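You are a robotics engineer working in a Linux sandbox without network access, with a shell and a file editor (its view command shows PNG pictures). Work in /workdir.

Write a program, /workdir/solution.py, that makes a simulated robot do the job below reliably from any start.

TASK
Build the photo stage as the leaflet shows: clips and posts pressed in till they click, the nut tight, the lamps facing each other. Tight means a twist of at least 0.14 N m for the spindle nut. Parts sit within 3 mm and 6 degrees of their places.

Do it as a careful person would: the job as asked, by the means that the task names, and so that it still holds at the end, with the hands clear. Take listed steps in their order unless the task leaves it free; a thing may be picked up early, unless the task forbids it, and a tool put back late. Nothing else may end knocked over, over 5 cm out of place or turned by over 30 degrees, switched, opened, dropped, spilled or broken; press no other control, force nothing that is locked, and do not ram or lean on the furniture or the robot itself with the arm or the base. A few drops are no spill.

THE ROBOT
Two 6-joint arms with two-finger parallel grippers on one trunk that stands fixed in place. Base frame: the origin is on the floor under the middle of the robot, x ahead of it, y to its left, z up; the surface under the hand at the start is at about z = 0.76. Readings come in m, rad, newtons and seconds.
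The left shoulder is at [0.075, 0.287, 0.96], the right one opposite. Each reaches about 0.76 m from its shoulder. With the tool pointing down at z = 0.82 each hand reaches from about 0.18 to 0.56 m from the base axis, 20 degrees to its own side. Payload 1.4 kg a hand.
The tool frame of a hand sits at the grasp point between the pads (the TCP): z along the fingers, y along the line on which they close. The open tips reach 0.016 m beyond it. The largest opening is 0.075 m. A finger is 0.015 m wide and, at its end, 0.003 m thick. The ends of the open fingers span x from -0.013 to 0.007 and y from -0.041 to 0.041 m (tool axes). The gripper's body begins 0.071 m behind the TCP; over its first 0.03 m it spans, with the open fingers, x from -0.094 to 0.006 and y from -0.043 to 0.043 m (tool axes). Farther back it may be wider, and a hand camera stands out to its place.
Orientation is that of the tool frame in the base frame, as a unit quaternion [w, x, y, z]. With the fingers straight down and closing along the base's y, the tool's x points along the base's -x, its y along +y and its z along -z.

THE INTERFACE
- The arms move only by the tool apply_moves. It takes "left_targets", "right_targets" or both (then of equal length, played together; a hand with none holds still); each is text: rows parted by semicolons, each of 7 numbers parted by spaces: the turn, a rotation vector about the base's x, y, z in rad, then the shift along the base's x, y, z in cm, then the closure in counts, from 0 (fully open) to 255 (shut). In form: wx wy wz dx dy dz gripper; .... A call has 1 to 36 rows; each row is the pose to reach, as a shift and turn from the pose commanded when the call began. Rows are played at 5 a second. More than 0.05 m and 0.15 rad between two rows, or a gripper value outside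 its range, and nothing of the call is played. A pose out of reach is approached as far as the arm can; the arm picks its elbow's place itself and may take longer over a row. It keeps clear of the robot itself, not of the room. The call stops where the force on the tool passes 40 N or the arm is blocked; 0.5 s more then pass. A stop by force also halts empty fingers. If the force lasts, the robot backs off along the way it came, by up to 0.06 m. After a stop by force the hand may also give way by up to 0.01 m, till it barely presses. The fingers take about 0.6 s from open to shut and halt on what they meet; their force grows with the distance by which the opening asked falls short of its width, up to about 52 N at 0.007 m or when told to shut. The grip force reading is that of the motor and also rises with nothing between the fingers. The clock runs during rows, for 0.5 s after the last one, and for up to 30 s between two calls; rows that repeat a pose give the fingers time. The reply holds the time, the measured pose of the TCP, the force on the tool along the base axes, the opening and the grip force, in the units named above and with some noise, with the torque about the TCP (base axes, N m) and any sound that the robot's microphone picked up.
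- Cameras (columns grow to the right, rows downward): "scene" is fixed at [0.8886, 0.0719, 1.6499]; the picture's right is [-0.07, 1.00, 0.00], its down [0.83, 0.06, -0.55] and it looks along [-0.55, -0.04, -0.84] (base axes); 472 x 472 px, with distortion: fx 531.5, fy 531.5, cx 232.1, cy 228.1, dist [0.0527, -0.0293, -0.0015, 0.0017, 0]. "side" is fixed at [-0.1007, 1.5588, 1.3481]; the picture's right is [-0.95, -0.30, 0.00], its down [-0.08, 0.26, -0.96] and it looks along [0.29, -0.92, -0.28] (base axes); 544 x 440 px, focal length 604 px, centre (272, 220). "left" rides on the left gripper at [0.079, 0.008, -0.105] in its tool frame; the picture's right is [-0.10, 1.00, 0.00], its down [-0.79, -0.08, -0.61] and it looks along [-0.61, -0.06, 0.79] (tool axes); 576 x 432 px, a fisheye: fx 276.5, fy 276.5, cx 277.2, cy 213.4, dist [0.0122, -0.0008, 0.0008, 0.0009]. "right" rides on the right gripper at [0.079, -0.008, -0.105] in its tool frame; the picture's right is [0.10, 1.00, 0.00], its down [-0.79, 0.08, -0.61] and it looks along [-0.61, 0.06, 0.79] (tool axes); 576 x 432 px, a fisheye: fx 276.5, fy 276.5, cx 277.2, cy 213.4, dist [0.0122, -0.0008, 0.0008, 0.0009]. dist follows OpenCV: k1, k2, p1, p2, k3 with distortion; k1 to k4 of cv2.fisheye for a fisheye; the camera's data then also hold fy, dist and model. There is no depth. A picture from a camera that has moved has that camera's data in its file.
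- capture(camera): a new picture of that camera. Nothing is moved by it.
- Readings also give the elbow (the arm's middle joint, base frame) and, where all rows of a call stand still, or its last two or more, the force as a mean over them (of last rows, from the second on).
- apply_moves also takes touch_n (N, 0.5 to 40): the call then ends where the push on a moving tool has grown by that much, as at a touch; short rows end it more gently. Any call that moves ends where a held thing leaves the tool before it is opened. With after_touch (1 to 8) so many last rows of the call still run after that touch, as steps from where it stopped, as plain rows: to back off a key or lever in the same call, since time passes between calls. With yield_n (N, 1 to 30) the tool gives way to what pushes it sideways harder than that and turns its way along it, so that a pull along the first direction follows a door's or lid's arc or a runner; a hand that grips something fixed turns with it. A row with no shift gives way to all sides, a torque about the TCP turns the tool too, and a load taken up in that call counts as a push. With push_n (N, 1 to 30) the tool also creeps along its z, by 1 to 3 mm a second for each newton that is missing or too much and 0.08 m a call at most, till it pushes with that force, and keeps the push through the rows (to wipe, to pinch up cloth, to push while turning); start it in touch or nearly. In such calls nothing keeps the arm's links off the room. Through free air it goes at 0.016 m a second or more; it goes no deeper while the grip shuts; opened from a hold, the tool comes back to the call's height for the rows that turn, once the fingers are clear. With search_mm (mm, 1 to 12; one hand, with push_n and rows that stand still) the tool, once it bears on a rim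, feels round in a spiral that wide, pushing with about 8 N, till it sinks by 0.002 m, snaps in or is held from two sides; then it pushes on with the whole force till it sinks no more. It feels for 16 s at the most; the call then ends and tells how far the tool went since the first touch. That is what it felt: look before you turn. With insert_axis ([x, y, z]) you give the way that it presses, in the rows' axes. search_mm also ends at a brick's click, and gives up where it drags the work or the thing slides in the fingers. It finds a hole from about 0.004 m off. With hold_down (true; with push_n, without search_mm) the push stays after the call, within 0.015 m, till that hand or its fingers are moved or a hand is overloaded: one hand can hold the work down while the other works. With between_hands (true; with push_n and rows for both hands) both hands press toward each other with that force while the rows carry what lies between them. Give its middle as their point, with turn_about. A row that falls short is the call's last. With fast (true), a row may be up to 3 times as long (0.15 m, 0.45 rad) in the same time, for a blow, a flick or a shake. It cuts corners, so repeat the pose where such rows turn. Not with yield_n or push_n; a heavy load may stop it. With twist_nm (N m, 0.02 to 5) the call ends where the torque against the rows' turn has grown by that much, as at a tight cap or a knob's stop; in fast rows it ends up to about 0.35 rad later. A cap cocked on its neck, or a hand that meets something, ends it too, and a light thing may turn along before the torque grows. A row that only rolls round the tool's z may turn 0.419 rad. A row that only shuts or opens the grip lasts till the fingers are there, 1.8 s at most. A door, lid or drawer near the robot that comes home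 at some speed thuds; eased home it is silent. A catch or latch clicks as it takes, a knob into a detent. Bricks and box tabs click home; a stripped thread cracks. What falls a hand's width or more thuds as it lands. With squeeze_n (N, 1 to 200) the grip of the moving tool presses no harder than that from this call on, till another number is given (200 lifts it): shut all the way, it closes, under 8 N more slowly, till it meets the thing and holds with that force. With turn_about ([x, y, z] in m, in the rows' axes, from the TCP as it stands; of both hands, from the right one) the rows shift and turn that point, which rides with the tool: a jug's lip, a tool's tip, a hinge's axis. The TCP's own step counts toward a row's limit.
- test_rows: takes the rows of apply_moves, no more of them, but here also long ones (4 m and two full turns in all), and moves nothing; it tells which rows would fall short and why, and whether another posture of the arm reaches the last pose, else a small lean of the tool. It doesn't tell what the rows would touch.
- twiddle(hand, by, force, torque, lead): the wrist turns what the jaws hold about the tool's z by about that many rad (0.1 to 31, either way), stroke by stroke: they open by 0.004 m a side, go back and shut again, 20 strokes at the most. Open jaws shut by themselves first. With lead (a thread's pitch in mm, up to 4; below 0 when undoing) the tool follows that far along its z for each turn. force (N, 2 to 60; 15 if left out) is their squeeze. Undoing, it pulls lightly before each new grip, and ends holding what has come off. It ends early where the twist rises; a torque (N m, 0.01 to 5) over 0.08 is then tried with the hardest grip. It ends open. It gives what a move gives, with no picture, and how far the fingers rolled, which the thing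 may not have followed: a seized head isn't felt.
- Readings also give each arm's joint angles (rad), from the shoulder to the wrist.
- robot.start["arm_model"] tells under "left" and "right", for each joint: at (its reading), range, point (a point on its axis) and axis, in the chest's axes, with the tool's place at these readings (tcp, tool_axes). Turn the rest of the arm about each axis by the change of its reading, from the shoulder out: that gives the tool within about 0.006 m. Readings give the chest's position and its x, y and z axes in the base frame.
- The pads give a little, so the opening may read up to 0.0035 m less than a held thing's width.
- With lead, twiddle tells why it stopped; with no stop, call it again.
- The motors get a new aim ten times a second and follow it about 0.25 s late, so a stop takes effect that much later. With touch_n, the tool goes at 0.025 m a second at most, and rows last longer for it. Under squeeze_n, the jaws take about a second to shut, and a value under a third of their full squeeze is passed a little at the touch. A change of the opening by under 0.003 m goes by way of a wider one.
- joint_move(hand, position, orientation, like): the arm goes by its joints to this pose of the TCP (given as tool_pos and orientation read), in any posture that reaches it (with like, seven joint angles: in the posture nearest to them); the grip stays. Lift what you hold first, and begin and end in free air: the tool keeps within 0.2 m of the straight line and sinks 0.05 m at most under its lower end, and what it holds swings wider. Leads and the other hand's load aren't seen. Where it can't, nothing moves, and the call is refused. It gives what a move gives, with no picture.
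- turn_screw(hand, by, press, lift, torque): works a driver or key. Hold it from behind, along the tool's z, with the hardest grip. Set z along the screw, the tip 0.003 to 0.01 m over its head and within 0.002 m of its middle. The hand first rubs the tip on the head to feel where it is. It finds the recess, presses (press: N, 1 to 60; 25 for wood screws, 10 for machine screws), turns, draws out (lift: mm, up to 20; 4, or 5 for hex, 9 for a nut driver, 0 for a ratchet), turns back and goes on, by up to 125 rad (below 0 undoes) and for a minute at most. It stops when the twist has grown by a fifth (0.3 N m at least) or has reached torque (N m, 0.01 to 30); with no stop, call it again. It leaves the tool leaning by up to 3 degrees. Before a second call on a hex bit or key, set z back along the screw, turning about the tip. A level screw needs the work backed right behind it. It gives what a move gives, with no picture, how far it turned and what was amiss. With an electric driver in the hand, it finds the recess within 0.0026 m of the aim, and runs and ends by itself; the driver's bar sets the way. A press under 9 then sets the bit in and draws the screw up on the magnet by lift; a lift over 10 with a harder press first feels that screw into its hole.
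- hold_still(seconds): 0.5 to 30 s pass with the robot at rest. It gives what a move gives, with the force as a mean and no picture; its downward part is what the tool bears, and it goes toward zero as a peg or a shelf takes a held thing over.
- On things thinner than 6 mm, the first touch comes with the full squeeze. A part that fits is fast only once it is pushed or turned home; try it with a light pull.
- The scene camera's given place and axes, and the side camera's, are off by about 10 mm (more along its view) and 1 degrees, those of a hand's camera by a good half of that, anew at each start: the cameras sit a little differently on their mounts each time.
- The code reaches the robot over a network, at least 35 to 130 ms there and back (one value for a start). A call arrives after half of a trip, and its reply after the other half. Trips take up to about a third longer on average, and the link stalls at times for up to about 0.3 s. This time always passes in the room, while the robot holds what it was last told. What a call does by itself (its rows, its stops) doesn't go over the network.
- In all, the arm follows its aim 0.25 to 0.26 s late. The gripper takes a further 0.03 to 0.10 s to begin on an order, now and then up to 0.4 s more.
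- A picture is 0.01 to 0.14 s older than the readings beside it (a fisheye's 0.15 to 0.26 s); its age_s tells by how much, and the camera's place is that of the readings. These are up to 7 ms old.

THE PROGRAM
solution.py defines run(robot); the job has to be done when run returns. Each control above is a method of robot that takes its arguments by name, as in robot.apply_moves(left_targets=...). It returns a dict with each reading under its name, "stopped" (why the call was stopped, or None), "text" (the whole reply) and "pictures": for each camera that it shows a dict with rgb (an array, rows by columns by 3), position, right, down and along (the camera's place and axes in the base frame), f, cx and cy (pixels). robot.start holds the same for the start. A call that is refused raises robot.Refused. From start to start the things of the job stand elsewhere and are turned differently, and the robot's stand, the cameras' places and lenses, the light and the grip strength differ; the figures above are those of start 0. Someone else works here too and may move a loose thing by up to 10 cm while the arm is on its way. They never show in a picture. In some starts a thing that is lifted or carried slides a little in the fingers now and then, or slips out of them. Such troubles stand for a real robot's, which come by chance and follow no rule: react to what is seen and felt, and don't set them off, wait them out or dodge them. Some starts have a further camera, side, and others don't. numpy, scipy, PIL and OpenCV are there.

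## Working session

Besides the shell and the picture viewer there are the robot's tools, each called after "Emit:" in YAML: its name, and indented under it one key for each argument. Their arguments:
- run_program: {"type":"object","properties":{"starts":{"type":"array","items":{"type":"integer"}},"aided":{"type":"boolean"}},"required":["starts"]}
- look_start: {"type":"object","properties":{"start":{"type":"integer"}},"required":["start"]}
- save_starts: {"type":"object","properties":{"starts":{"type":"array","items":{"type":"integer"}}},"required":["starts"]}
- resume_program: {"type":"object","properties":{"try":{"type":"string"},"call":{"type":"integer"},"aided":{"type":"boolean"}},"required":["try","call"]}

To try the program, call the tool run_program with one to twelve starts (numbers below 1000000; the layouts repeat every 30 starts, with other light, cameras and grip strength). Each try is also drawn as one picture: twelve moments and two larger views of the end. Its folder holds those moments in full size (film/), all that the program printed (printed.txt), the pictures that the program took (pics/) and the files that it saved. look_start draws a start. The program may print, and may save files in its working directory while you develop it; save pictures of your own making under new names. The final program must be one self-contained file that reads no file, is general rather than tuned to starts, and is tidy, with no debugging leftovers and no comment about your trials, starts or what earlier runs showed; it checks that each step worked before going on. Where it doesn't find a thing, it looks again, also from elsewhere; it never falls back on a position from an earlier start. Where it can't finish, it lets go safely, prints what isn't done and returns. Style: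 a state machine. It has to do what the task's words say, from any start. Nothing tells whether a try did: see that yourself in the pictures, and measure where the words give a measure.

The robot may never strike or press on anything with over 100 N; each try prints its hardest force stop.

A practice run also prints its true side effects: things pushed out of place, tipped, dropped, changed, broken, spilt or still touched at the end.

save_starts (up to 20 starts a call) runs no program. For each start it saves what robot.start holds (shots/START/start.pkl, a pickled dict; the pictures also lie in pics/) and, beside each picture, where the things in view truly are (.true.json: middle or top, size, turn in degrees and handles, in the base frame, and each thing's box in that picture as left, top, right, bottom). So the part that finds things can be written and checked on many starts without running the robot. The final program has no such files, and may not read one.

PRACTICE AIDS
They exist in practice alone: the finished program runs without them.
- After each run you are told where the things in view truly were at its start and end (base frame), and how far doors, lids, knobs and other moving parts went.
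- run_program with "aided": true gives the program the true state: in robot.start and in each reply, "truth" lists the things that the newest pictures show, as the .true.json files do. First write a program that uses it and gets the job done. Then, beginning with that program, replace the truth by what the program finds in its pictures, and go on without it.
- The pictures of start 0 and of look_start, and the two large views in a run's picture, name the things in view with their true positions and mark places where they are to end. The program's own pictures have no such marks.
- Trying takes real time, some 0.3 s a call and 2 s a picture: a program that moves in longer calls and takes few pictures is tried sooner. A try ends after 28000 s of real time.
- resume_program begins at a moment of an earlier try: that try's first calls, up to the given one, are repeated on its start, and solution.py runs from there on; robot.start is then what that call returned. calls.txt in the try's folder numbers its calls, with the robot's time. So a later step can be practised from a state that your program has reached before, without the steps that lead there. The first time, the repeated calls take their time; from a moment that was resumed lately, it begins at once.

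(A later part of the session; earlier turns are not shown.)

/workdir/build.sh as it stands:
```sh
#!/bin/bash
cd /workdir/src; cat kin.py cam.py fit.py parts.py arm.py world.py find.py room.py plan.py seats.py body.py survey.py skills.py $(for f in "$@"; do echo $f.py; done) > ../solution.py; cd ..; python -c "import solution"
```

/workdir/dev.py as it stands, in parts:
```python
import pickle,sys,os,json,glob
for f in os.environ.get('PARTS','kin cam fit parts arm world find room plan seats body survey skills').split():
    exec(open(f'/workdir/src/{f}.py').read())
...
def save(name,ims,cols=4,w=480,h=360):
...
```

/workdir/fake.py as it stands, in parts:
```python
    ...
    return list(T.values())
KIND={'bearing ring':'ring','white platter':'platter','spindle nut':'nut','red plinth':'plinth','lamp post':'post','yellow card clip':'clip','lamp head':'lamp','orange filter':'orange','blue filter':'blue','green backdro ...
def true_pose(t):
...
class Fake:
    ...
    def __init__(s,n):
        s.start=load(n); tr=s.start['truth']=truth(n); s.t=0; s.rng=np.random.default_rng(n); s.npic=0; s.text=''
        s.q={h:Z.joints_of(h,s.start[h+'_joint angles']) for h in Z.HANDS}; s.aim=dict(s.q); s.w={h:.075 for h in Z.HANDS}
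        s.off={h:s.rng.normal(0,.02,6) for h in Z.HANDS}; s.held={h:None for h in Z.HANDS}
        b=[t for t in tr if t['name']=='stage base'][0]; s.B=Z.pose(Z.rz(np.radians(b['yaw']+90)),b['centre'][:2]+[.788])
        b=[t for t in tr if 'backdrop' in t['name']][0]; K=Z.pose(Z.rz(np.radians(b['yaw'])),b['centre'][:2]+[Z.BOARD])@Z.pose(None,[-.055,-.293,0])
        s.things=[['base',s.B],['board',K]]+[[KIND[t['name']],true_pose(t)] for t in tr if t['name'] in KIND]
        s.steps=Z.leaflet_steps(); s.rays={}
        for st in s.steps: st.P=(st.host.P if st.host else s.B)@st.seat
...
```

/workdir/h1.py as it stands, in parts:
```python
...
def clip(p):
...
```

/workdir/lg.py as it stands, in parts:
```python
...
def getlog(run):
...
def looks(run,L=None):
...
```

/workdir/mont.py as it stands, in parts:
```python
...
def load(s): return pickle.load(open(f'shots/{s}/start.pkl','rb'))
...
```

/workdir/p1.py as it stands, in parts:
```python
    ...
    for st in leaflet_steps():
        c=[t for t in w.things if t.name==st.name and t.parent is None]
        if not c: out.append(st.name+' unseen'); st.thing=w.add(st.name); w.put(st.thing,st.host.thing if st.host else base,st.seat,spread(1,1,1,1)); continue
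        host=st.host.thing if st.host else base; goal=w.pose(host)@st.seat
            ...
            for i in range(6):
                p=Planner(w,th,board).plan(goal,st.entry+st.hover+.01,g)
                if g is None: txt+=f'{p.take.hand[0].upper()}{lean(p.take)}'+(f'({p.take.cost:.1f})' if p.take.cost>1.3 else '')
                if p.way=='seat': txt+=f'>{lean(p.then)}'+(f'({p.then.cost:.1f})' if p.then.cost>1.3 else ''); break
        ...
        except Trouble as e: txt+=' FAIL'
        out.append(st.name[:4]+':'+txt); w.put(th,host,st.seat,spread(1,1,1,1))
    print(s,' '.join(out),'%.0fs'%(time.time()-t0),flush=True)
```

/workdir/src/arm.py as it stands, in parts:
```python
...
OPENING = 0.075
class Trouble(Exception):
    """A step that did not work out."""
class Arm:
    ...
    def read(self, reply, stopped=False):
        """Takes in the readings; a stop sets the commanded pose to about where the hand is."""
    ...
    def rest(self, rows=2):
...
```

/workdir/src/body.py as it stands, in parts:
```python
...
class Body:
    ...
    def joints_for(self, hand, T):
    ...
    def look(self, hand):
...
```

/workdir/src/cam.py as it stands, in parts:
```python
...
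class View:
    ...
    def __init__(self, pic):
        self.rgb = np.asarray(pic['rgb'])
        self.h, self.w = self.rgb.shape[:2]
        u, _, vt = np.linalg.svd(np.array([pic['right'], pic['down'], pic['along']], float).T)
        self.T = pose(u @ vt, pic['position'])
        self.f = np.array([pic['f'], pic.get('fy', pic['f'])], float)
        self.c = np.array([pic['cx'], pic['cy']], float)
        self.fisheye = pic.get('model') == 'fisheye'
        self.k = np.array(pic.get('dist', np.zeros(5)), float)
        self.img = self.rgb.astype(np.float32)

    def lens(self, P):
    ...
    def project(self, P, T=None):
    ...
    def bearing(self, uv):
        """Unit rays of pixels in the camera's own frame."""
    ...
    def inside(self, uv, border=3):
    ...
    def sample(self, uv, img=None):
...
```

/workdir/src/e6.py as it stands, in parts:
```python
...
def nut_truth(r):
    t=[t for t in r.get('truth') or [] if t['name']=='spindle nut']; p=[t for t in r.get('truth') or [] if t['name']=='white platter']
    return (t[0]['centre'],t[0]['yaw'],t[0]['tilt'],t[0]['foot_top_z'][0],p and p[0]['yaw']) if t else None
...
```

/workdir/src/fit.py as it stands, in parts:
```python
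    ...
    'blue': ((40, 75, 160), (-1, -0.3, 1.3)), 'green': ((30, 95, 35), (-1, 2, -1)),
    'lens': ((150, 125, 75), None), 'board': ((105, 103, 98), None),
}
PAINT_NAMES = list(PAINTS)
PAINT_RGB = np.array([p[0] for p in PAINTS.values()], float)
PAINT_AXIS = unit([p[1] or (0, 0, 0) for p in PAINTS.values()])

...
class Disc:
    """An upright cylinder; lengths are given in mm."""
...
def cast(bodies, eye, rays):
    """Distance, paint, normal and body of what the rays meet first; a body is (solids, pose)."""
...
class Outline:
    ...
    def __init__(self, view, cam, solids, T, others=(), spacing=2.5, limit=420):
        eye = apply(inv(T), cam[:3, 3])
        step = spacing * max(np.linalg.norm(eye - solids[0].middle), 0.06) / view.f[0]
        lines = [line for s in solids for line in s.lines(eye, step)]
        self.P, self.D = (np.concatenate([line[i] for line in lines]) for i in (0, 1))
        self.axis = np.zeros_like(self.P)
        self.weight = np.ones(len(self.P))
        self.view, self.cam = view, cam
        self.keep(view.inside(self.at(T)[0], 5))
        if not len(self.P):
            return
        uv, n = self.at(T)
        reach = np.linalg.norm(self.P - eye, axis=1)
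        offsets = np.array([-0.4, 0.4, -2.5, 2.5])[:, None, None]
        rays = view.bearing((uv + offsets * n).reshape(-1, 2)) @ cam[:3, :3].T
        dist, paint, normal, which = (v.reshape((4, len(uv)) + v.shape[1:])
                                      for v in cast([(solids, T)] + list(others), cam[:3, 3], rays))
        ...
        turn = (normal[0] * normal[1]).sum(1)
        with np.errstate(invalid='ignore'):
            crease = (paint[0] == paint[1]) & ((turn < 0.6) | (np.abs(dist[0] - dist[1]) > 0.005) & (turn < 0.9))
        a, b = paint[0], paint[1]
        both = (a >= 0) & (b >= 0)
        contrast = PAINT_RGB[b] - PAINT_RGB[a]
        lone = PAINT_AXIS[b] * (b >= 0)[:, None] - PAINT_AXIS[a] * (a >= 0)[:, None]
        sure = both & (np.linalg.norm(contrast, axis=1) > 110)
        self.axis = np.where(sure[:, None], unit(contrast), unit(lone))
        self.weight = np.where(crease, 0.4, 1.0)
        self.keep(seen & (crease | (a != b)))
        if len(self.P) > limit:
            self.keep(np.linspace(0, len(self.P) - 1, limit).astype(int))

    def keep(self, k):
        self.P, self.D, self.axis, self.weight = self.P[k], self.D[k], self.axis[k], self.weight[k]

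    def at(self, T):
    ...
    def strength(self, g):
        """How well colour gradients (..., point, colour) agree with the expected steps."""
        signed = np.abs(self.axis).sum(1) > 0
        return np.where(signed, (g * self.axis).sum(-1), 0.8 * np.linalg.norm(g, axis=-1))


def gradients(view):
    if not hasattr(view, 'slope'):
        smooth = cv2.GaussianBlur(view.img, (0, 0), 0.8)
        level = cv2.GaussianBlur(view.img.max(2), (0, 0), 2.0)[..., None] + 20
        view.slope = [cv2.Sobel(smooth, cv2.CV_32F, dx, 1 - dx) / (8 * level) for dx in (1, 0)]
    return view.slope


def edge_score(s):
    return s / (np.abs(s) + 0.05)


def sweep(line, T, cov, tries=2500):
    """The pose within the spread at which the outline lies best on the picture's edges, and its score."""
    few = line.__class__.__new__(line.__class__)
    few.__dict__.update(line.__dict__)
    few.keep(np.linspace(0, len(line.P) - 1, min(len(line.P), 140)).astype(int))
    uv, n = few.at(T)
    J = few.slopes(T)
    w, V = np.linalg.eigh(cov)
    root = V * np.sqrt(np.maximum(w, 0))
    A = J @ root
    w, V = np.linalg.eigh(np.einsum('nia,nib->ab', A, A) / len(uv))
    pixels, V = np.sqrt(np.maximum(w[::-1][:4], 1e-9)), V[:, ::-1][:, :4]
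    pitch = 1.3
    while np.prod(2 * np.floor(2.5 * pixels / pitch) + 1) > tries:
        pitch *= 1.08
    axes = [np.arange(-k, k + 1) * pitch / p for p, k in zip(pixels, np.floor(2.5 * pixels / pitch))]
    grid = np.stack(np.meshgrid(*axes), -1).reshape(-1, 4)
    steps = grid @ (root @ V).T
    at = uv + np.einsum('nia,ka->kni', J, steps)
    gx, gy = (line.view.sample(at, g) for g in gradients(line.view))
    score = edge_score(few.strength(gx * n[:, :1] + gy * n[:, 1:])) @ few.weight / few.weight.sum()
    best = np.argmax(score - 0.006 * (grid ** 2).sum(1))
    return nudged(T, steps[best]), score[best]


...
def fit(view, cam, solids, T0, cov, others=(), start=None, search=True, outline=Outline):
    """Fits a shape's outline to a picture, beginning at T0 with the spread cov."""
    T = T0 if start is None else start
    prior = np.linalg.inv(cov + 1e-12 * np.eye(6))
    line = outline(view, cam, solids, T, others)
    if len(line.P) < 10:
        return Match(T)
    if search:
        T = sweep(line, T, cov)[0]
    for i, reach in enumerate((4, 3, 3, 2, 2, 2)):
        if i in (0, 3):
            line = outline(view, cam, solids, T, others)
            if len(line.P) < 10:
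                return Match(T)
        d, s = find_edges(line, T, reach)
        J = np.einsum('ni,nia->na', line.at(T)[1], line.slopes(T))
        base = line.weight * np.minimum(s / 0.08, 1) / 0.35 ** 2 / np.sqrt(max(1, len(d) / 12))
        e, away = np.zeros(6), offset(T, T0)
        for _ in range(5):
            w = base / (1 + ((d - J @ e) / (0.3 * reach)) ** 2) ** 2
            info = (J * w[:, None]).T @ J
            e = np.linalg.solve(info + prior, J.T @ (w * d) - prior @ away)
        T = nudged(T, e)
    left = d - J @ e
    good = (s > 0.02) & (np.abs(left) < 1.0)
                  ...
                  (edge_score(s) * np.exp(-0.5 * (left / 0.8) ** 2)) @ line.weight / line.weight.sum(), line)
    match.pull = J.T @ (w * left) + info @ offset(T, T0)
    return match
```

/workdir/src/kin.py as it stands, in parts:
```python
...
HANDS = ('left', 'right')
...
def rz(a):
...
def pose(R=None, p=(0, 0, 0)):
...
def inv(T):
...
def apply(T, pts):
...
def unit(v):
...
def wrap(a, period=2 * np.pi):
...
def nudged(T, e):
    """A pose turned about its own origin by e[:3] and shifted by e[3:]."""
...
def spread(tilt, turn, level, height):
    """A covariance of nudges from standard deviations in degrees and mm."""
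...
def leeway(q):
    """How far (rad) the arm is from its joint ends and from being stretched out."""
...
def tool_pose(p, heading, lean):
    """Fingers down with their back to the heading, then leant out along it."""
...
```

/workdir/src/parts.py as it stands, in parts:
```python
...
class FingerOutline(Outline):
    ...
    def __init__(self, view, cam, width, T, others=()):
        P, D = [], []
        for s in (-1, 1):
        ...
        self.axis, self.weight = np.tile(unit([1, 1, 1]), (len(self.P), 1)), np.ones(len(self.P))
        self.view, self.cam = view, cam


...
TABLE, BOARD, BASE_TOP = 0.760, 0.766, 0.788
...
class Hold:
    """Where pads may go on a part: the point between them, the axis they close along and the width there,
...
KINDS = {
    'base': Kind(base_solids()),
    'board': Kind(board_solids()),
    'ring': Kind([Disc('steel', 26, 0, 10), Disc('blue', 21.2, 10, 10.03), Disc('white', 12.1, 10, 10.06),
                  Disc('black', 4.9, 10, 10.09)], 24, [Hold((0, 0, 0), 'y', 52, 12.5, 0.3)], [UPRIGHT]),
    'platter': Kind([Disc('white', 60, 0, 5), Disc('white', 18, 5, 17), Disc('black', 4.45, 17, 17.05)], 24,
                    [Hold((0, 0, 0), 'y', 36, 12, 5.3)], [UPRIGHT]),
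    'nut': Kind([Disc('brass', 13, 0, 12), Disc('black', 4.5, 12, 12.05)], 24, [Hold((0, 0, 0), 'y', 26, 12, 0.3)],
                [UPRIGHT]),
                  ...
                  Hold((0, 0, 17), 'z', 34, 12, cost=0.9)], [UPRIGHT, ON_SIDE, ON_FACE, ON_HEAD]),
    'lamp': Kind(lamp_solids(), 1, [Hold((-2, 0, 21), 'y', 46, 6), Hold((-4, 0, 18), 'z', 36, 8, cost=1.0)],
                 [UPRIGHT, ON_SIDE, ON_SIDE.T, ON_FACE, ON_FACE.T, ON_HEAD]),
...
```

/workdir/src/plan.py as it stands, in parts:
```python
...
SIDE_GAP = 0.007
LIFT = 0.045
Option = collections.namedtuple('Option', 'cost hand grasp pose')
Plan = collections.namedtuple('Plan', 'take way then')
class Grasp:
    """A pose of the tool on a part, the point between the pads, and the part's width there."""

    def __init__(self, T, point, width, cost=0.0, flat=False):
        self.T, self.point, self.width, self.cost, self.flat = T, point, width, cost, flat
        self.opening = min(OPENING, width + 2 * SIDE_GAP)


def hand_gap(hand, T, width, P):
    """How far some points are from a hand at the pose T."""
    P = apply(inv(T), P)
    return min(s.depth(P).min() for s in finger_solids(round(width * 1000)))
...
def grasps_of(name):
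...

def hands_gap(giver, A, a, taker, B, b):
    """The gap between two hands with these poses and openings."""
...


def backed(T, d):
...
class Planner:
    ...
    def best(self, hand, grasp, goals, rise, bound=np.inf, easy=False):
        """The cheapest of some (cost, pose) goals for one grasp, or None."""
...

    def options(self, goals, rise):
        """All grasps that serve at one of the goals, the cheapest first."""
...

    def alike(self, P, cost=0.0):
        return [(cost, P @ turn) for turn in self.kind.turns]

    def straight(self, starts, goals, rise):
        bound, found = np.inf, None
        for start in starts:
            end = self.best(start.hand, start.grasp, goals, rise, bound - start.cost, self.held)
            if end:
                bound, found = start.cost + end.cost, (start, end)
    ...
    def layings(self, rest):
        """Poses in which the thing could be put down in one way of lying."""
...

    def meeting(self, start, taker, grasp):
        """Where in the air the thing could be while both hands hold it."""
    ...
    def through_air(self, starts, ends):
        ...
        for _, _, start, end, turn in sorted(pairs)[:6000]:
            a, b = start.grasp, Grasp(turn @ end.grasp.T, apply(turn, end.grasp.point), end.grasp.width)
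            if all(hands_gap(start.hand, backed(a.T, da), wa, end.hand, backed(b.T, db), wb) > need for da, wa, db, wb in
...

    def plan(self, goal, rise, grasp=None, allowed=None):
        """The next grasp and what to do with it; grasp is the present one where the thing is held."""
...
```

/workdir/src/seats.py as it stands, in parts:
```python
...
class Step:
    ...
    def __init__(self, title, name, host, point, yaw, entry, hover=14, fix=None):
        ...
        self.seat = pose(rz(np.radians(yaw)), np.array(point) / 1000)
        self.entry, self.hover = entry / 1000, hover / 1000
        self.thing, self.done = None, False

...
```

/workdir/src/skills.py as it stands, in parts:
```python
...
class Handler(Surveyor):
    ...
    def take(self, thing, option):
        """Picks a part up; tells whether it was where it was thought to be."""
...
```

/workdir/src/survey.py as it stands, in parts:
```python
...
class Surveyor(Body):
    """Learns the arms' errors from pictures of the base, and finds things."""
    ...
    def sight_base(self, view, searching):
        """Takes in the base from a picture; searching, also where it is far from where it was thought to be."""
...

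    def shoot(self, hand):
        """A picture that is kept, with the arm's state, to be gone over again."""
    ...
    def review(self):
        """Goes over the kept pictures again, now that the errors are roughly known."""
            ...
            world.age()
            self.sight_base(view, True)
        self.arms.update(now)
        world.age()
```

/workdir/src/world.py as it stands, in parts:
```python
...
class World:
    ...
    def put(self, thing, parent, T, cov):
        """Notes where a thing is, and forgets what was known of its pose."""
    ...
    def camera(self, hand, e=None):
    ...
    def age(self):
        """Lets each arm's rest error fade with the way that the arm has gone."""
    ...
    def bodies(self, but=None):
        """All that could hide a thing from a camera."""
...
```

```bash
cd /workdir && python - <<'E'
s=open('src/plan.py').read()
s=s.replace('''    """A pose of the tool on a part, the point between the pads, and the part's width there."""

    def __init__(self, T, point, width, cost=0.0, flat=False):
        self.T, self.point, self.width, self.cost, self.flat = T, point, width, cost, flat
        self.opening = min(OPENING, width + 2 * SIDE_GAP)
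''','''    """A pose of the tool on a part, the point between the pads, and the part's width there.
    A flat grasp reaches down to what the part lies on; a rough one only serves to shift it."""

    def __init__(self, T, point, width, cost=0.0, flat=False, rough=False):
        self.T, self.point, self.width, self.cost, self.flat, self.rough = T, point, width, cost, flat, rough
        self.opening = min(OPENING, width + 2 * SIDE_GAP - 0.004 * rough)

    def turned(self, turn):
        return Grasp(turn @ self.T, apply(turn, self.point), self.width, self.cost, self.flat, self.rough)
''')
s=s.replace('''def hands_gap(''','''def rough_grasps(kind, P):
    """Grasps from all sides on a part that lies at P, whichever way its faces look."""
    points, grasps = apply(P, kind.skin), []
    middle, low, top = apply(P, kind.middle), points[:, 2].min(), points[:, 2].max()
    for heading in np.radians(np.arange(0, 360, 8)):
        across = rz(heading)[:, 1]
        reach = (points - middle) @ across
        skew = np.arccos(np.abs(across @ P[:3, :3]).max())
        for lean, sunk in itertools.product(np.radians([-20, 0, 15, 27, 35, 39, 43, 47, 51]), (0.017, 0.011, 0.007)):
            point = np.r_[(middle + across * (reach.max() + reach.min()) / 2)[:2], max(top - sunk, low + 0.003) + 0.002]
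            grasps.append(Grasp(inv(P) @ backed(tool_pose(point, heading, lean), 0.012), apply(inv(P), point),
                                np.ptp(reach), 2 * skew + 60 * (0.017 - sunk), rough=True))
    return grasps


def hands_gap(''')
a=s.index('    def options(self'); b=s.index('    def alike(')
s=s[:a]+'''    def options(self, goals, rise, grasps=None):
        """All grasps that serve at one of the goals, the cheapest first."""
        found = [self.best(hand, grasp, goals, rise) for hand in HANDS for grasp in grasps or grasps_of(self.thing.name)]
        return sorted((o._replace(cost=o.cost + o.grasp.cost) for o in found if o), key=lambda o: o.cost)

'''+s[b:]
a=s.index('    def plan(self')
s=s[:a]+'''    def starts(self, grasp=None):
        now = self.world.pose(self.thing)
        return [Option(0.0, self.thing.parent, grasp, now)] if self.held else self.options(self.alike(now), LIFT)

    def direct(self, starts, goal, step):
        """The grasp and the turn with which the thing goes straight to its seat; a nut needs room to turn on."""
        def spins(start, P):
            return all(leeway(self.world.joints_for(start.hand, P @ pose(rz(-a)) @ start.grasp.T, False)) > 0.08
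                       for a in (0.5, 1.0, 1.5))

        return self.straight([start for start in starts if not start.grasp.rough], self.alike(goal), step.rise,
                             spins if step.fix == 'screw' else None)

    def plan(self, goal, step, grasp=None):
        """The next grasp and what to do with it; grasp is the present one where the thing is held."""
        now, starts = self.world.pose(self.thing), self.starts(grasp)
        found = self.direct(starts, goal, step)
        if found:
            return Plan(found[0], 'seat', found[1])
        ends = self.options(self.alike(goal), step.rise)
        if not ends:
            raise Trouble('the place of the %s is out of reach' % step.title)
        rests = sorted(self.kind.rests, key=lambda rest: (rest[2, 2] < 0.9, -rest[2, :3] @ now[2, :3]))[:2]
        stops = functools.lru_cache(None)(lambda i: self.stops(rests[i], ends))
        for i in range(len(rests)):
            found = starts and self.straight(starts, stops(i), LIFT)
            if found:
                return Plan(found[0], 'board', found[1])
        if rests and not self.held:
            starts = starts + self.options([(1.0, now)], LIFT, rough_grasps(self.kind, now))
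        if rests and (not self.held or grasp.rough):
            lying = pose(now[:3, :3], -now[:3, :3] @ self.kind.middle * [1, 1, 0])
            lying = min((rest @ turn for rest in self.kind.rests for turn in self.kind.turns),
                        key=lambda rest: -rest[2, :3] @ now[2, :3])
            found = self.straight(starts[:20], self.stops(lying, ends) or self.handy(lying), LIFT)
            if found:
                return Plan(found[0], 'board', found[1])
        starts = [start for start in starts if not start.grasp.rough]
        found = self.through_air(starts, ends)
        if found:
            return Plan(found[0], 'air', found[1])
        found = self.straight(starts[:12], [goal for rest in self.kind.rests for goal in self.handy(rest)], LIFT)
        if found:
            return Plan(found[0], 'board', found[1])
        raise Trouble('no way to bring the %s to its place' % step.title)
'''
s=s.replace('''            lying = pose(now[:3, :3], -now[:3, :3] @ self.kind.middle * [1, 1, 0])
''','')
s=s.replace('''    def straight(self, starts, goals, rise):
        bound, found = np.inf, None
        for start in starts:
            end = self.best(start.hand, start.grasp, goals, rise, bound - start.cost, self.held)
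''','''    def straight(self, starts, goals, rise, suits=None):
        """The cheapest pair of a start and one of the goals with the same grasp, or None."""
        bound, found = np.inf, None
        for start in starts:
            if start.cost >= bound:
                continue
            some = goals if suits is None else [goal for goal in goals if suits(start, goal[1])]
            end = self.best(start.hand, start.grasp, some, rise, bound - start.cost, self.held)
''')
s=s.replace('''    def meeting(self''','''    def handy(self, rest):
        """Places to put the thing down at where no end is in sight yet, with costs left to chance."""
        rng = np.random.default_rng(int(1e6 * abs(self.world.pose(self.thing)[0, 3])))
        return [goal for P in self.layings(rest) for goal in self.alike(P, rng.uniform(0, 2) - rest[2, 2])]

    def meeting(self''')
s=s.replace("a, b = start.grasp, Grasp(turn @ end.grasp.T, apply(turn, end.grasp.point), end.grasp.width)","a, b = start.grasp, end.grasp.turned(turn)")
open('src/plan.py','w').write(s)
s=open('src/seats.py').read()
s=s.replace("""        self.entry, self.hover = entry / 1000, hover / 1000
""","""        self.entry, self.hover, self.rise = entry / 1000, hover / 1000, (entry + hover + 10) / 1000
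""")
open('src/seats.py','w').write(s)
s=open('src/parts.py').read()
s=s.replace("""[Hold((-2, 0, 21), 'y', 46, 6), Hold((-4, 0, 18), 'z', 36, 8, cost=1.0)],""","""[Hold((-2, 0, 21), 'y', 46, 6), Hold((-4, 0, 18), 'z', 36, 8, cost=1.0),
                                    Hold((0, 17, 22), 'x', 36, 7, cost=1.0), Hold((0, -17, 22), 'x', 36, 7, cost=1.0)],""")
open('src/parts.py','w').write(s)
s=open('p1.py').read()
s=s.replace("plan(goal,st.entry+st.hover+.01,g)","plan(goal,st,g)").replace("txt+=f'{p.take.hand[0].upper()}{lean(p.take)}'","txt+=f'{p.take.hand[0].upper()}{lean(p.take)}'+'r'*p.take.grasp.rough")
s=s.replace("        c=[t for t in w.things if t.name==st.name and t.parent is None]\n","        c=[t for t in w.things if t.name==st.name and t.parent is None]; t1=time.time()\n").replace("out.append(st.name[:4]+':'+txt)","out.append(st.name[:4]+':'+txt+('[%.0fs]'%(time.time()-t1) if time.time()-t1>8 else ''))")
open('p1.py','w').write(s)
E
export OMP_NUM_THREADS=1 && (python p1.py "[3,5,8,22,26,23]" > v/p1a.txt & python p1.py "[27,9,15,18,13,17]" > v/p1b.txt; wait; cat v/p1a.txt v/p1b.txt)
```

```text
3 ring:L26>26 plat:L10>10 nut:L20>20 plin:R10>10 post:R26>26 post:R4>4 clip:R35r(1.6)_L26>26 clip:R26>26 lamp:R2_L2>2 lamp:R2>2 oran:R38>38 blue:R14>14 back:L56>56 22s
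5 ring:L2>2 plat:L2>2 nut:L2>2 plin:L2>2 post:R26>26 post:R2>2 clip:R15r(2.4)_L40>50[10s] clip:R26>26 lamp:L4>4 lamp:R2>2 oran:R50>50 blue:R14>14 back:L38>38 24s
8 ring:L4>4 plat:L2>2 nut:L2>2 plin:L2>2 post:L32>32 post:R26>26 clip:R43r(1.6)_L14>14 clip:R35r(2.6)_L40>50 lamp:L2>2 lamp:L2>2 oran:L26>26 blue:L14>14 back:L50>50 30s
22 ring:L10>10 plat:L10>10 nut:L20>20 plin:L32>32 post:R44>44 post:R26>26 clip:R51r(3.1)_L26>26 clip:R44>44 lamp:L14>14 lamp:R16>16 oran:R62>62 blue:R26>26 back:L44~R>80 25s
26 ring:L16>16 plat:L2>2 nut:L2>2 plin:L2>2 post:L32>32 post:R26>26 clip:R43r(2.0)_L50>40 clip:R44>44 lamp:L2>2 lamp:L8>8 oran:L38>38 blue:L26>26 back:L56>56 20s
23 ring:L14>14 plat:L2>2 nut:L2>2 plin:R26>26 post:L32>32 post:R2>2 clip:L32>32 clip:L38>38 lamp:R2_L2>2 lamp:R8>8 oran:L44>44 blue:R20>20 back:L32>32 14s
27 ring:L2>2 plat:L2>2 nut:L2>2 plin:L2>2 post:R26>26 post:R2>2 clip:R20_L40>50[8s] clip:R26>26 lamp:L2>2 lamp:R8>8 oran:R50>50 blue:R14>14 back:L38>38 22s
9 ring:L2>2 plat:L2>2 nut:L2>2 plin:L2>2 post:L26>26 post:R4>4 clip:L20_L34>56 clip:L32>32 lamp:L2>2 lamp:R14>14 oran:L32>32 blue:L14>14 back:L32>32 21s
15 ring:L14>14 plat:L2>2 nut:L2>2 plin:L2>2 post:L32>32 post:R2>2 clip:R20_L44>46 clip:R32>32 lamp:L2>2 lamp:R8>8 oran:L44>44 blue:R20>20 back:L32>32 26s
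18 ring:L20>20 plat:L2>2 nut:L8>8 plin:L4>4 post:R38>38 post:R4>4 clip:R38_L40>50 clip:R38_R32>32 lamp:L8>8 lamp:R8>8 oran:R56>56 blue:R20>20 back:L56>56 25s
13 ring:L2>2 plat:L2>2 nut:L2>2 plin:L2>2 post:R20>20 post:R2>2 clip:R32>32 clip:R50_L14>14 lamp:R38>38 lamp:R2>2 oran:R38>38 blue:R8>8 back:L20>20 21s
17 ring:L26>26 plat:L2>2 nut:L2>2 plin:R32>32 post:L38>38 post:R10>10 clip:R32_L20>20 clip:R14_L26>26 lamp:L2>2 lamp:L14>14 oran:L56>56 blue:R26>26 back:L56>56 18s
```

```bash
cd /workdir && cat ov.py && python - <<'E'
from lg import *
L=getlog('007_start7'); Ls=looks('007_start7',L); print(len(Ls),[ (e['hand'][0],e['tag']) for e in Ls]); print(Ls[0].keys())
L=getlog('009_start7'); Ls=looks('009_start7',L); print(Ls[3].keys(), Ls[3]['arms']['left'].keys())
E
sed -n 1,31p src/e4.py
```

```text
"""overlay: python ov.py run thing n0 n1 [scale]"""
from lg import *
def crops(run,name,n0=0,n1=9999,size=110,both=True,L=None):
    L=L or getlog(run); V={e['n']:e for e in looks(run,L)}; ims=[]; last={}
    for e in L:
        if e.get('kind')=='match' and e['thing']==name and n0<=e['n']<=n1 and e['view'] in V: last[(e['view'],e['idx'])]=e
    for (n,idx),e in last.items():
        lk=V[n]; v=lk['view']; K=KINDS[name]
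        others=[(finger_solids(round(lk['arms'][h]['width']*1000)),lk['tools'][h]) for h in HANDS]+[(KINDS[t[0]].solids,t[4]) for i,t in enumerate(lk['things']) if t[1] and i!=idx]
        c=v.project(apply(e['before'],K.middle),e['cam']); s=int(max(size*.5,2.6*K.size*v.f[0]/np.linalg.norm(e['before'][:3,3]-e['cam'][:3,3]))) if size else 0
        box=np.r_[np.clip(c-s/2,0,[v.w-s,v.h-s]).astype(int),s,s]; sc=max(2,360//s+1)
        lo=box[:2]; raw=cv2.resize((((v.rgb[lo[1]:lo[1]+s,lo[0]:lo[0]+s]/255.)**.7)*255).astype(np.uint8),None,fx=sc,fy=sc,interpolation=cv2.INTER_CUBIC)
        if both: ims.append((f"{n} {lk['hand'][0]}",raw))
        line=Outline(v,e['cam'],K.solids,e['T'],others)
        ims.append((f"{n} q{e['quality']:.2f}",draw(v,line,e['T'],sc,box) if len(line.P) else raw))
    return ims
if __name__=='__main__':
    ims=[]
    for a in sys.argv[1:]:
        p=a.split(','); ims+=crops(p[0],p[1],*map(int,p[2:]))
    save('ov',ims[:24],6 if len(ims)>12 else 4,*((260,260) if len(ims)>12 else (340,340)))
70 [('l', 'mount'), ('r', 'mount'), ('l', 'cal'), ('l', 'cal'), ('l', 'cal'), ('l', 'cal'), ('l', 'cal'), ('l', 'cal'), ('l', 'cal'), ('r', 'cal'), ('r', 'cal'), ('r', 'cal'), ('r', 'cal'), ('r', 'cal'), ('r', 'cal'), ('r', 'cal'), ('l', 'survey'), ('l', 'survey'), ('r', 'survey'), ('r', 'survey'), ('r', 'clip pre'), ('r', 'clip pre'), ('r', 'clip own'), ('l', 'clip show'), ('l', 'clip show'), ('l', 'clip show'), ('l', 'clip show'), ('l', 'clip show'), ('l', 'lamp pre'), ('l', 'lamp pre'), ('l', 'lamp own'), ('r', 'lamp show'), ('r', 'lamp show'), ('r', 'lamp show'), ('r', 'lamp show'), ('r', 'lamp show'), ('r', 'orange pre'), ('r', 'orange pre'), ('r', 'orange own'), ('l', 'orange show'), ('l', 'orange show'), ('l', 'orange show'), ('l', 'orange show'), ('r', 'post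 pre'), ('r', 'post pre'), ('r', 'post own'), ('l', 'post show'), ('l', 'post show'), ('l', 'post show'), ('l', 'nut pre'), ('l', 'nut pre'), ('l', 'nut own'), ('r', 'nut show'), ('r', 'nut show'), ('r', 'nut show'), ('l', 'ring pre'), ('l', 'ring pre'), ('l', 'ring own'), ('r', 'ring show'), ('r', 'ring show'), ('l', 'platter pre'), ('l', 'platter pre'), ('l', 'platter own'), ('r', 'platter show'), ('r', 'platter show'), ('r', 'platter show'), ('l', 'backdrop pre'), ('l', 'backdrop pre'), ('l', 'backdrop own'), ('r', 'backdrop show')]
dict_keys(['n', 'name', 'kind', 'hand', 'tag', 'cam', 'tools', 'arms', 'errors', 'P', 'things', 'view', 'file', 'truth'])
dict_keys(['n', 'name', 'kind', 'hand', 'tag', 'cam', 'tools', 'arms', 'errors', 'P', 'things', 'view', 'file', 'truth']) dict_keys(['hand', 'friction', 'grip', 'aim', 'sure', 'heard', 'q', 'width', 'play', 'strain', 'load'])
def work(robot):
    S=Surveyor(robot); A=S.arms
    for h in HANDS: A[h].anchor()
    k=int(abs(robot.start['left_tool_pos'][0])*1e4)%2
    S.travel_to('left',tool_pose([.45,.3,.96],-1.0*k,.1+.1*k)); S.travel_to('right',tool_pose([.56-.2*k,-.22,.93],0.0,.55-.55*k))
    def both(aims,tag):
        kw={}
        for h in HANDS:
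            st=forward(h,A[h].aim)
            kw[h+'_targets']=';'.join(' '.join('%.6f'%v for v in offset(forward(h,q),st)*[1,1,1,100,100,100])+' 0' for q in aims[h])
        r=robot.apply_moves(**kw)
        for h in HANDS:
            A[h].aim=aims[h][-1]; A[h].read(r); robot.note(kind='id',tag=tag,hand=h,aim=A[h].aim,q=A[h].q,f=r[h+'_wrist_force'],t=r[h+'_ft_torque'])
    band=np.array([10,32,22,22,17,17])/1000
    for tag,mask in (('a',[1,1,0,0,0,1]),('b',[0,0,1,0,1,0]),('c',[0,0,0,1,0,0])):
        c={h:A[h].q for h in HANDS}
        both({h:list(np.linspace(A[h].aim,c[h],5)[1:]) for h in HANDS},'centre')
        for u in list(range(1,18))+list(range(16,-18,-1))+list(range(-16,13)):
            both({h:[c[h]+band*mask*u/9] for h in HANDS},tag)
    rng=np.random.default_rng(0); c={h:A[h].q for h in HANDS}; way=np.array([1,1,-1,1,1,1])
    for n in (4,8,16):
        for i in range(8):
            d=rng.normal(0,.003,6)*(i>2)
            both({h:list(np.linspace(A[h].aim,c[h]-way*band*3,5)[1:])+[c[h]-way*band*3] for h in HANDS},'back')
            both({h:[A[h].aim+(c[h]+d+way*band-A[h].aim)*np.sin(np.pi/2*(j+1)/n) for j in range(n)] for h in HANDS},'rep%d'%n)
            both({h:[A[h].aim] for h in HANDS},'hold%d'%n)
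def run(robot):
    robot=Rec(robot)
    try: work(robot)
    except Exception: traceback.print_exc(file=__import__('sys').stdout)
    robot.save()
```

```bash
cd /workdir && python - <<'E'
s=open('src/fit.py').read()
s=s.replace("""    'lens': ((150, 125, 75), None), 'board': ((105, 103, 98), None),
}
""","""    'lens': ((150, 125, 75), None), 'board': ((105, 103, 98), None), 'bore': ((90, 70, 30), None),
}
# name: (lowest hue, highest hue, least saturation)
TINTS = {'yellow': (39, 60, 0.5), 'brass': (33, 54, 0.35), 'wood': (24, 43, 0.28), 'orange': (15, 35, 0.62),
         'red': (-10, 14, 0.48), 'blue': (200, 240, 0.24), 'green': (90, 150, 0.33)}
""")
s=s.replace("""PAINT_AXIS = unit(""","""BORE = PAINT_NAMES.index('bore')
PAINT_AXIS = unit(""")
s=s.replace("""        self.weight = np.ones(len(self.P))
        self.view, self.cam = view, cam
        self.keep(view""","""        self.weight, self.side = np.ones(len(self.P)), np.zeros(len(self.P))
        self.view, self.cam, self.paint = view, cam, PAINT_NAMES[solids[0].paint]
        self.keep(view""")
s=s.replace("""        self.axis = np.where(sure[:, None], unit(contrast), unit(lone))
        self.weight = np.where(crease, 0.4, 1.0)
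""","""        vague = (a == BORE) | (b == BORE)
        self.axis = np.where(sure[:, None], unit(contrast), unit(lone)) * ~vague[:, None]
        self.weight = np.where(crease | vague, 0.4, 1.0)
        if self.paint in TINTS:
            self.side = np.diff(1.0 * (paint[2:] == solids[0].paint), axis=0)[0] * ~vague
""")
s=s.replace("""        self.P, self.D, self.axis, self.weight = self.P[k], self.D[k], self.axis[k], self.weight[k]
""","""        self.P, self.D, self.axis, self.weight, self.side = (v[k] for v in (self.P, self.D, self.axis, self.weight, self.side))
""")
s=s.replace('''def gradients(view):''','''    def filling(self, at, n):
        """How well the shape's colour lies within the points (..., point, pixel) and not beyond them, up to 1."""
        if not self.side.any():
            return 0.0
        inner, outer = (self.view.sample(at + k * n, tint(self.view, self.paint)) for k in (2.5, -2.5))
        return (inner - outer) @ self.side / np.abs(self.side).sum()


def tint(view, paint):
    """How much each pixel is of a paint's colour, from 0 to 1."""
    if paint not in view.tints:
        hue, sat, level = cv2.split(cv2.cvtColor(cv2.GaussianBlur(view.img, (0, 0), 0.7) / 255, cv2.COLOR_RGB2HSV))
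        if paint == 'white':
            parts = (0.38 - sat) / 0.1, (level / np.percentile(level, 98) - 0.62) / 0.15
        else:
            low, high, least = TINTS[paint]
            parts = (((high - low) / 2 - np.abs(wrap(hue - (low + high) / 2, 360))) / 5 + 0.5,
                     (sat - least) / 0.15 + 0.5, (level - 0.08) / 0.08)
        view.tints[paint] = np.prod(np.clip(parts, 0, 1), axis=0).astype(np.float32)
    return view.tints[paint]


def gradients(view):''').replace("np.linalg.norm(g, axis=-1))\n\n\n    def filling","np.linalg.norm(g, axis=-1))\n\n    def filling")
s=s.replace("""    return s / (np.abs(s) + 0.05)
""","""    return np.maximum(s / (np.abs(s) + 0.05), -0.2)
""")
s=s.replace("""    few = line.__class__.__new__(line.__class__)
    few.__dict__.update(line.__dict__)
""","""    few = copy.copy(line)
""")
s=s.replace("""    best = np.argmax(score - 0.006""","""    score += 0.7 * few.filling(at, n)
    best = np.argmax(score - 0.006""")
s=s.replace("""    match.pull = J.T""","""    match.score += 0.7 * line.filling(*line.at(T))
    match.pull = J.T""")
open('src/fit.py','w').write(s)
s=open('src/cam.py').read()
s=s.replace("""        self.img = self.rgb.astype(np.float32)
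""","""        self.img, self.tints = self.rgb.astype(np.float32), {}
""")
open('src/cam.py','w').write(s)
s=open('src/parts.py').read()
s=s.replace("""        self.view, self.cam = view, cam
""","""        self.view, self.cam, self.side = view, cam, np.zeros(len(self.P))
""")
s=s.replace("Disc('black', 4.5, 12, 12.05)","Disc('bore', 4.5, 12, 12.05)")
open('src/parts.py','w').write(s)
E
cat > src/ground.py <<'E'


# ---------------------------------------------------------------- searching the table in many pictures at once

CELL = 0.0025
WHOLE_TABLE = ((0.16, -0.66), (0.84, 0.72))
CAMERA_DOUBT = spread(0.3, 0.3, 1.0, 1.0)


def uncovered(view):
    """Where a hand's picture is not covered by its own gripper."""
    uv = np.stack(np.meshgrid(np.arange(2, view.w, 4), np.arange(2, view.h, 4)), -1)
    rays = view.bearing(uv.reshape(-1, 2)) @ view.cam[:3, :3].T
    free = np.isinf(cast(view.hands, view.cam[:3, 3], rays)[0]).reshape(uv.shape[:2])
    free &= view.inside(uv) & (uv[..., 1] < 0.69 * view.h)
    return cv2.resize(cv2.erode(free.astype(np.float32), np.ones((5, 5))), (view.w, view.h))


def worth(view, points):
    """Pixels of points, and how much a picture tells of them: the more, the nearer and steeper it sees them."""
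    uv, ray = view.project(points, view.cam), view.cam[:3, 3] - points
    far = np.linalg.norm(ray, axis=-1)
    return uv, view.sample(uv, view.free) * view.inside(uv) * np.clip(ray[..., 2] / far - 0.35, 0, 1) / (far / 0.3) ** 2


class Ground:
    """Pictures laid over a grid of places."""

    def __init__(self, views, area):
        self.views = views
        self.xy = np.stack(np.meshgrid(*(np.arange(a, b, CELL) for a, b in zip(*area)), indexing='ij'), -1)

    def mean(self, z, read):
        total = weights = 0
        for view in self.views:
            uv, weight = worth(view, np.dstack([self.xy, np.full(self.xy.shape[:2], z)]))
            total, weights = total + weight * read(view, uv), weights + weight
        return total / (weights + 0.03)

    def tinted(self, paint, z):
        return self.mean(z, lambda view, uv: view.sample(uv, tint(view, paint))).astype(np.float32)

    def edges(self, z):
        """The mean edge at each place, as a complex number of twice its direction."""
        def read(view, uv):
            grey = cv2.GaussianBlur(np.log(view.sample(uv).mean(2) + 15), (0, 0), 0.7)
            g = cv2.Sobel(grey, -1, 0, 1) / 8 + 1j * cv2.Sobel(grey, -1, 1, 0) / 8
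            return g * g / (np.abs(g) * (np.abs(g) + 0.03) + 1e-9)
        return self.mean(z, read)

    @staticmethod
    def stencil(radius):
        k = np.arange(-int(radius / CELL) - 1, int(radius / CELL) + 2) * CELL
        return np.stack(np.meshgrid(k, k, indexing='ij'), -1)

    @staticmethod
    def cover(field, inner, outer):
        kernel = inner / inner.sum() - outer / outer.sum()
        return cv2.filter2D(field, -1, kernel.astype(np.float32), borderType=cv2.BORDER_CONSTANT)

    def spots(self, paint, z, hole, radius):
        """How much each place is the middle of a patch of some colour."""
        r = np.linalg.norm(self.stencil(1.3 * radius + 0.01), axis=-1)
        outer = (r > 1.3 * radius) & (r < 1.3 * radius + 0.01) | (r < 0.7 * hole)
        return self.cover(self.tinted(paint, z), (r >= hole) & (r < 0.9 * radius), outer)[None], [0.0]

    def oblongs(self, z, half):
        """How much each place is, in each turn, the middle of an oblong of edges; its weakest sides count most."""
        field, at = self.edges(z), self.stencil(np.hypot(*half) + 0.004)
        yaws, scores = np.arange(0, np.pi, np.pi / 18), []
        for yaw in yaws:
            local = at @ rz(yaw)[:2, :2]
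            along = (field * np.exp(-2j * yaw)).real.astype(np.float32)
            sides = []
            for k, s in itertools.product((0, 1), (-1, 1)):
                side = np.exp(-0.5 * ((local[..., k] - s * half[k]) / 0.002) ** 2) * (np.abs(local[..., 1 - k]) < half[1 - k])
                sides.append((1 - 2 * k) * cv2.filter2D(along, -1, (side / side.sum()).astype(np.float32)))
            scores.append(np.tensordot([0.4, 0.3, 0.2, 0.1], np.sort(sides, axis=0), 1))
        return np.array(scores), yaws

    def racks(self):
        """How much each place is, in each turn, the middle of the board, going by its wooden racks."""
        field, at = self.tinted('wood', BOARD + 0.012), self.stencil(0.36)
        yaws, scores = np.arange(-np.pi, np.pi, np.pi / 60), []
        for yaw in yaws:
            P = np.dstack([at @ rz(yaw)[:2, :2], np.full(at.shape[:2], 0.007)])
            depth = np.min([np.abs(P - s.middle)[..., :2].__sub__(np.ptp(s.corners, axis=0)[:2] / 2).max(-1)
                            for s in KINDS['board'].solids[1:4]], axis=0)
            scores.append(self.cover(field, depth < 0, (depth > 0.006) & (depth < 0.02)))
        return np.array(scores), yaws

    def peaks(self, votes, count, apart, taken=()):
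        """The best places and turns, away from each other and from the bodies that are taken."""
        scores, yaws = votes
        best, found = scores.max(0), []
        for solids, T in taken:
            P = apply(inv(T), np.dstack([self.xy, np.full(best.shape, BOARD + 0.012)]))
            best[np.min([s.depth(P) for s in solids], axis=0) < 0] = 0
        while len(found) < count and best.max() > max(0.06, 0.4 * found[0][2] if found else 0):
            k = np.unravel_index(best.argmax(), best.shape)
            found.append((self.xy[k], yaws[scores[:, k[0], k[1]].argmax()], best[k]))
            best[np.linalg.norm(self.xy - self.xy[k], axis=-1) < apart] = 0
        return found


class Guess:
    """A pose that a thing may have, fitted to one picture after another."""

    def __init__(self, kind, T, cov):
        self.kind, self.T, self.cov, self.scores = kind, T, cov, []

    def test(self, view, others, learn=True):
        match = fit(view, view.cam, self.kind.solids, self.T, learn * self.cov + CAMERA_DOUBT, view.hands + others)
        self.scores.append(match.score)
        if learn and match.quality > 0.4:
            damp = np.linalg.inv(np.eye(6) + match.info @ CAMERA_DOUBT)
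            self.cov = np.linalg.inv(np.linalg.inv(self.cov) + damp @ match.info)
            self.T = nudged(self.T, self.cov @ damp @ match.pull)

    @property
    def score(self):
        return np.mean(self.scores)


def best_views(views, point, others, count):
    """Pictures that show a point well and from different sides."""
    ways = [unit(view.cam[:3, 3] - point) for view in views]
    worths = np.array([worth(view, point + 0.012 * np.r_[np.eye(3), -np.eye(3)])[1].mean() for view in views])
    for i, view in enumerate(views):
        hit = cast(others, view.cam[:3, 3], -ways[i][None])[0][0]
        worths[i] *= hit > np.linalg.norm(view.cam[:3, 3] - point) - 0.02
    chosen = []
    while len(chosen) < count and worths.max() > 0.02:
        k = worths.argmax()
        chosen.append(views[k])
        worths *= np.minimum(np.linalg.norm(np.array(ways) - ways[k], axis=1) / 0.5, 1)
    return chosen


def likeliest(guesses, views, others):
    """Sifts guesses picture by picture, and scores the last ones afresh."""
    for view in views:
        for guess in guesses:
            guess.test(view, others)
        guesses = sorted(guesses, key=lambda guess: -guess.score)[:max(3, len(guesses) // 2)]
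    for guess in guesses[:4]:
        guess.scores = []
        for view in views:
            guess.test(view, others, False)
    return max(guesses[:4], key=lambda guess: guess.score)
E
cat > pd.py <<'E'
"""offline perception"""
import os,time
os.environ['PARTS']='kin cam fit parts arm world find ground room plan seats body survey'
from lg import *
import types
KIND={'bearing ring':'ring','white platter':'platter','spindle nut':'nut','red plinth':'plinth','lamp post':'post','yellow card clip':'clip','lamp head':'lamp','orange filter':'orange','blue filter':'blue','green backdrop':'backdrop'}
def true_things(s):
    T={}
    for c in ['scene','left','right','side']:
        try: d=json.load(open(f'/workdir/shots/{s%30}/pics/000_{c}.true.json'))
        except: continue
        for t in d['things']: T[(t['name'],tuple(t['centre']))]=t
    return list(T.values())
def surveyed(run):
    f=f'/workdir/v/{run}.pkl'; s=int(run.split('start')[1])
    class R: start=load(s%30)
    S=Surveyor(R); w=S.world
    Ls=looks(run); use=[e for e in Ls if e['tag'] in('cal','survey')]; last=Ls[Ls.index(use[-1])+1] if use[-1] is not Ls[-1] else use[-1]
    w.errors=copy.deepcopy(last['errors']); w.P[:70,:70]=last['P'][:70,:70]; w.put(S.base,None,last['things'][0][3],spread(.05,1,5,.3))
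    for e in use:
        S.shots.append((e['view'],{h:types.SimpleNamespace(**e['arms'][h]) for h in HANDS}))
    S.review()
    tr=true_things(s); b=[t for t in tr if t['name']=='stage base'][0]
    S.G=w.pose(S.base)@inv(pose(rz(np.radians(b['yaw']+90)),b['centre'][:2]+[BASE_TOP])); S.truth=tr
    return S
E
python - <<'E'
s=open('/workdir/src/survey.py').read()
s=s.replace("""            self.sight_base(view, True)
        self.arms.update(now)
""","""            self.sight_base(view, True)
        for view, arms in self.shots:
            self.arms.update(arms)
            world.age()
            self.sight_base(view, False)
            self.place(view)
        self.arms.update(now)
""")
s=s.replace('''    def shoot(self''','''    def place(self, view):
        """Notes on a picture where its camera and the hands were."""
        view.cam, view.hands = self.world.camera(view.hand), self.world.bodies()[:2]
        view.free = uncovered(view)

    def shoot(self''')
open('/workdir/src/survey.py','w').write(s)
E
sed -i 's/find.py room.py/find.py ground.py room.py/' build.sh; sed -i "s/world find room/world find ground room/" dev.py
cat > q1.py <<'E'
from pd import *
ims=[]
for run in sys.argv[1:]:
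    t0=time.time(); S=surveyed(run); V=[v for v,_ in S.shots]; g=Ground(V,WHOLE_TABLE); t1=time.time()
    rgb=np.dstack([g.mean(.78,lambda v,uv:v.sample(uv)[...,c]) for c in range(3)])
    ims.append((run,(255*(rgb/255)**.7).clip(0,255).astype(np.uint8)[::-1,::-1]))
    sc,_=g.oblongs(.799,(.018,.023)); t2=time.time()
    ims.append(('lamp',np.dstack([(sc.max(0)*700).clip(0,255).astype(np.uint8)]*3)[::-1,::-1]))
    print(run,len(V),t1-t0,t2-t1,[(np.round(p,3).tolist(),round(np.degrees(y)),round(s,2)) for p,y,s in g.peaks((sc,_),5,.03)])
    print('  true',[(np.round(apply(S.G,t['centre'])[:2],3).tolist(),t['yaw']%180) for t in S.truth if t['name']=='lamp head'])
save('a',ims,2,828,408)
E
export OMP_NUM_THREADS=1; python q1.py 007_start7 007_start9 009_start21 009_start14
```

```text
007_start7 18 5.484343528747559 4.789795875549316 [([0.293, -0.078], 30, np.float64(0.32)), ([0.308, -0.368], 40, np.float64(0.28)), ([0.488, -0.515], 100, np.float64(0.27)), ([0.628, 0.022], 170, np.float64(0.27)), ([0.503, -0.618], 100, np.float64(0.27))]
  true [([0.289, -0.079], 27.0), ([0.309, -0.371], 36.0)]
007_start9 18 5.338802337646484 3.859020233154297 [([0.36, -0.165], 120, np.float64(0.37)), ([0.323, -0.198], 130, np.float64(0.3)), ([0.638, 0.597], 50, np.float64(0.29)), ([0.3, -0.003], 20, np.float64(0.28)), ([0.515, -0.403], 90, np.float64(0.27))]
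  true [([0.298, -0.003], 25.0), ([0.359, -0.167], 123.0)]
009_start21 14 3.8954713344573975 3.9254562854766846 [([0.38, -0.08], 160, np.float64(0.3)), ([0.463, -0.118], 100, np.float64(0.29)), ([0.303, -0.12], 130, np.float64(0.28)), ([0.523, -0.133], 80, np.float64(0.27)), ([0.458, -0.085], 80, np.float64(0.27))]
  true [([0.379, -0.078], 162.0), ([0.297, -0.122], 46.0)]
009_start14 14 5.662965774536133 4.301347732543945 [([0.245, -0.228], 170, np.float64(0.44)), ([0.258, -0.073], 0, np.float64(0.32)), ([0.253, -0.18], 170, np.float64(0.31)), ([0.633, 0.077], 170, np.float64(0.29)), ([0.66, 0.205], 100, np.float64(0.28))]
  true [([0.255, -0.07], 2.0), ([0.244, -0.222], 167.0)]
```

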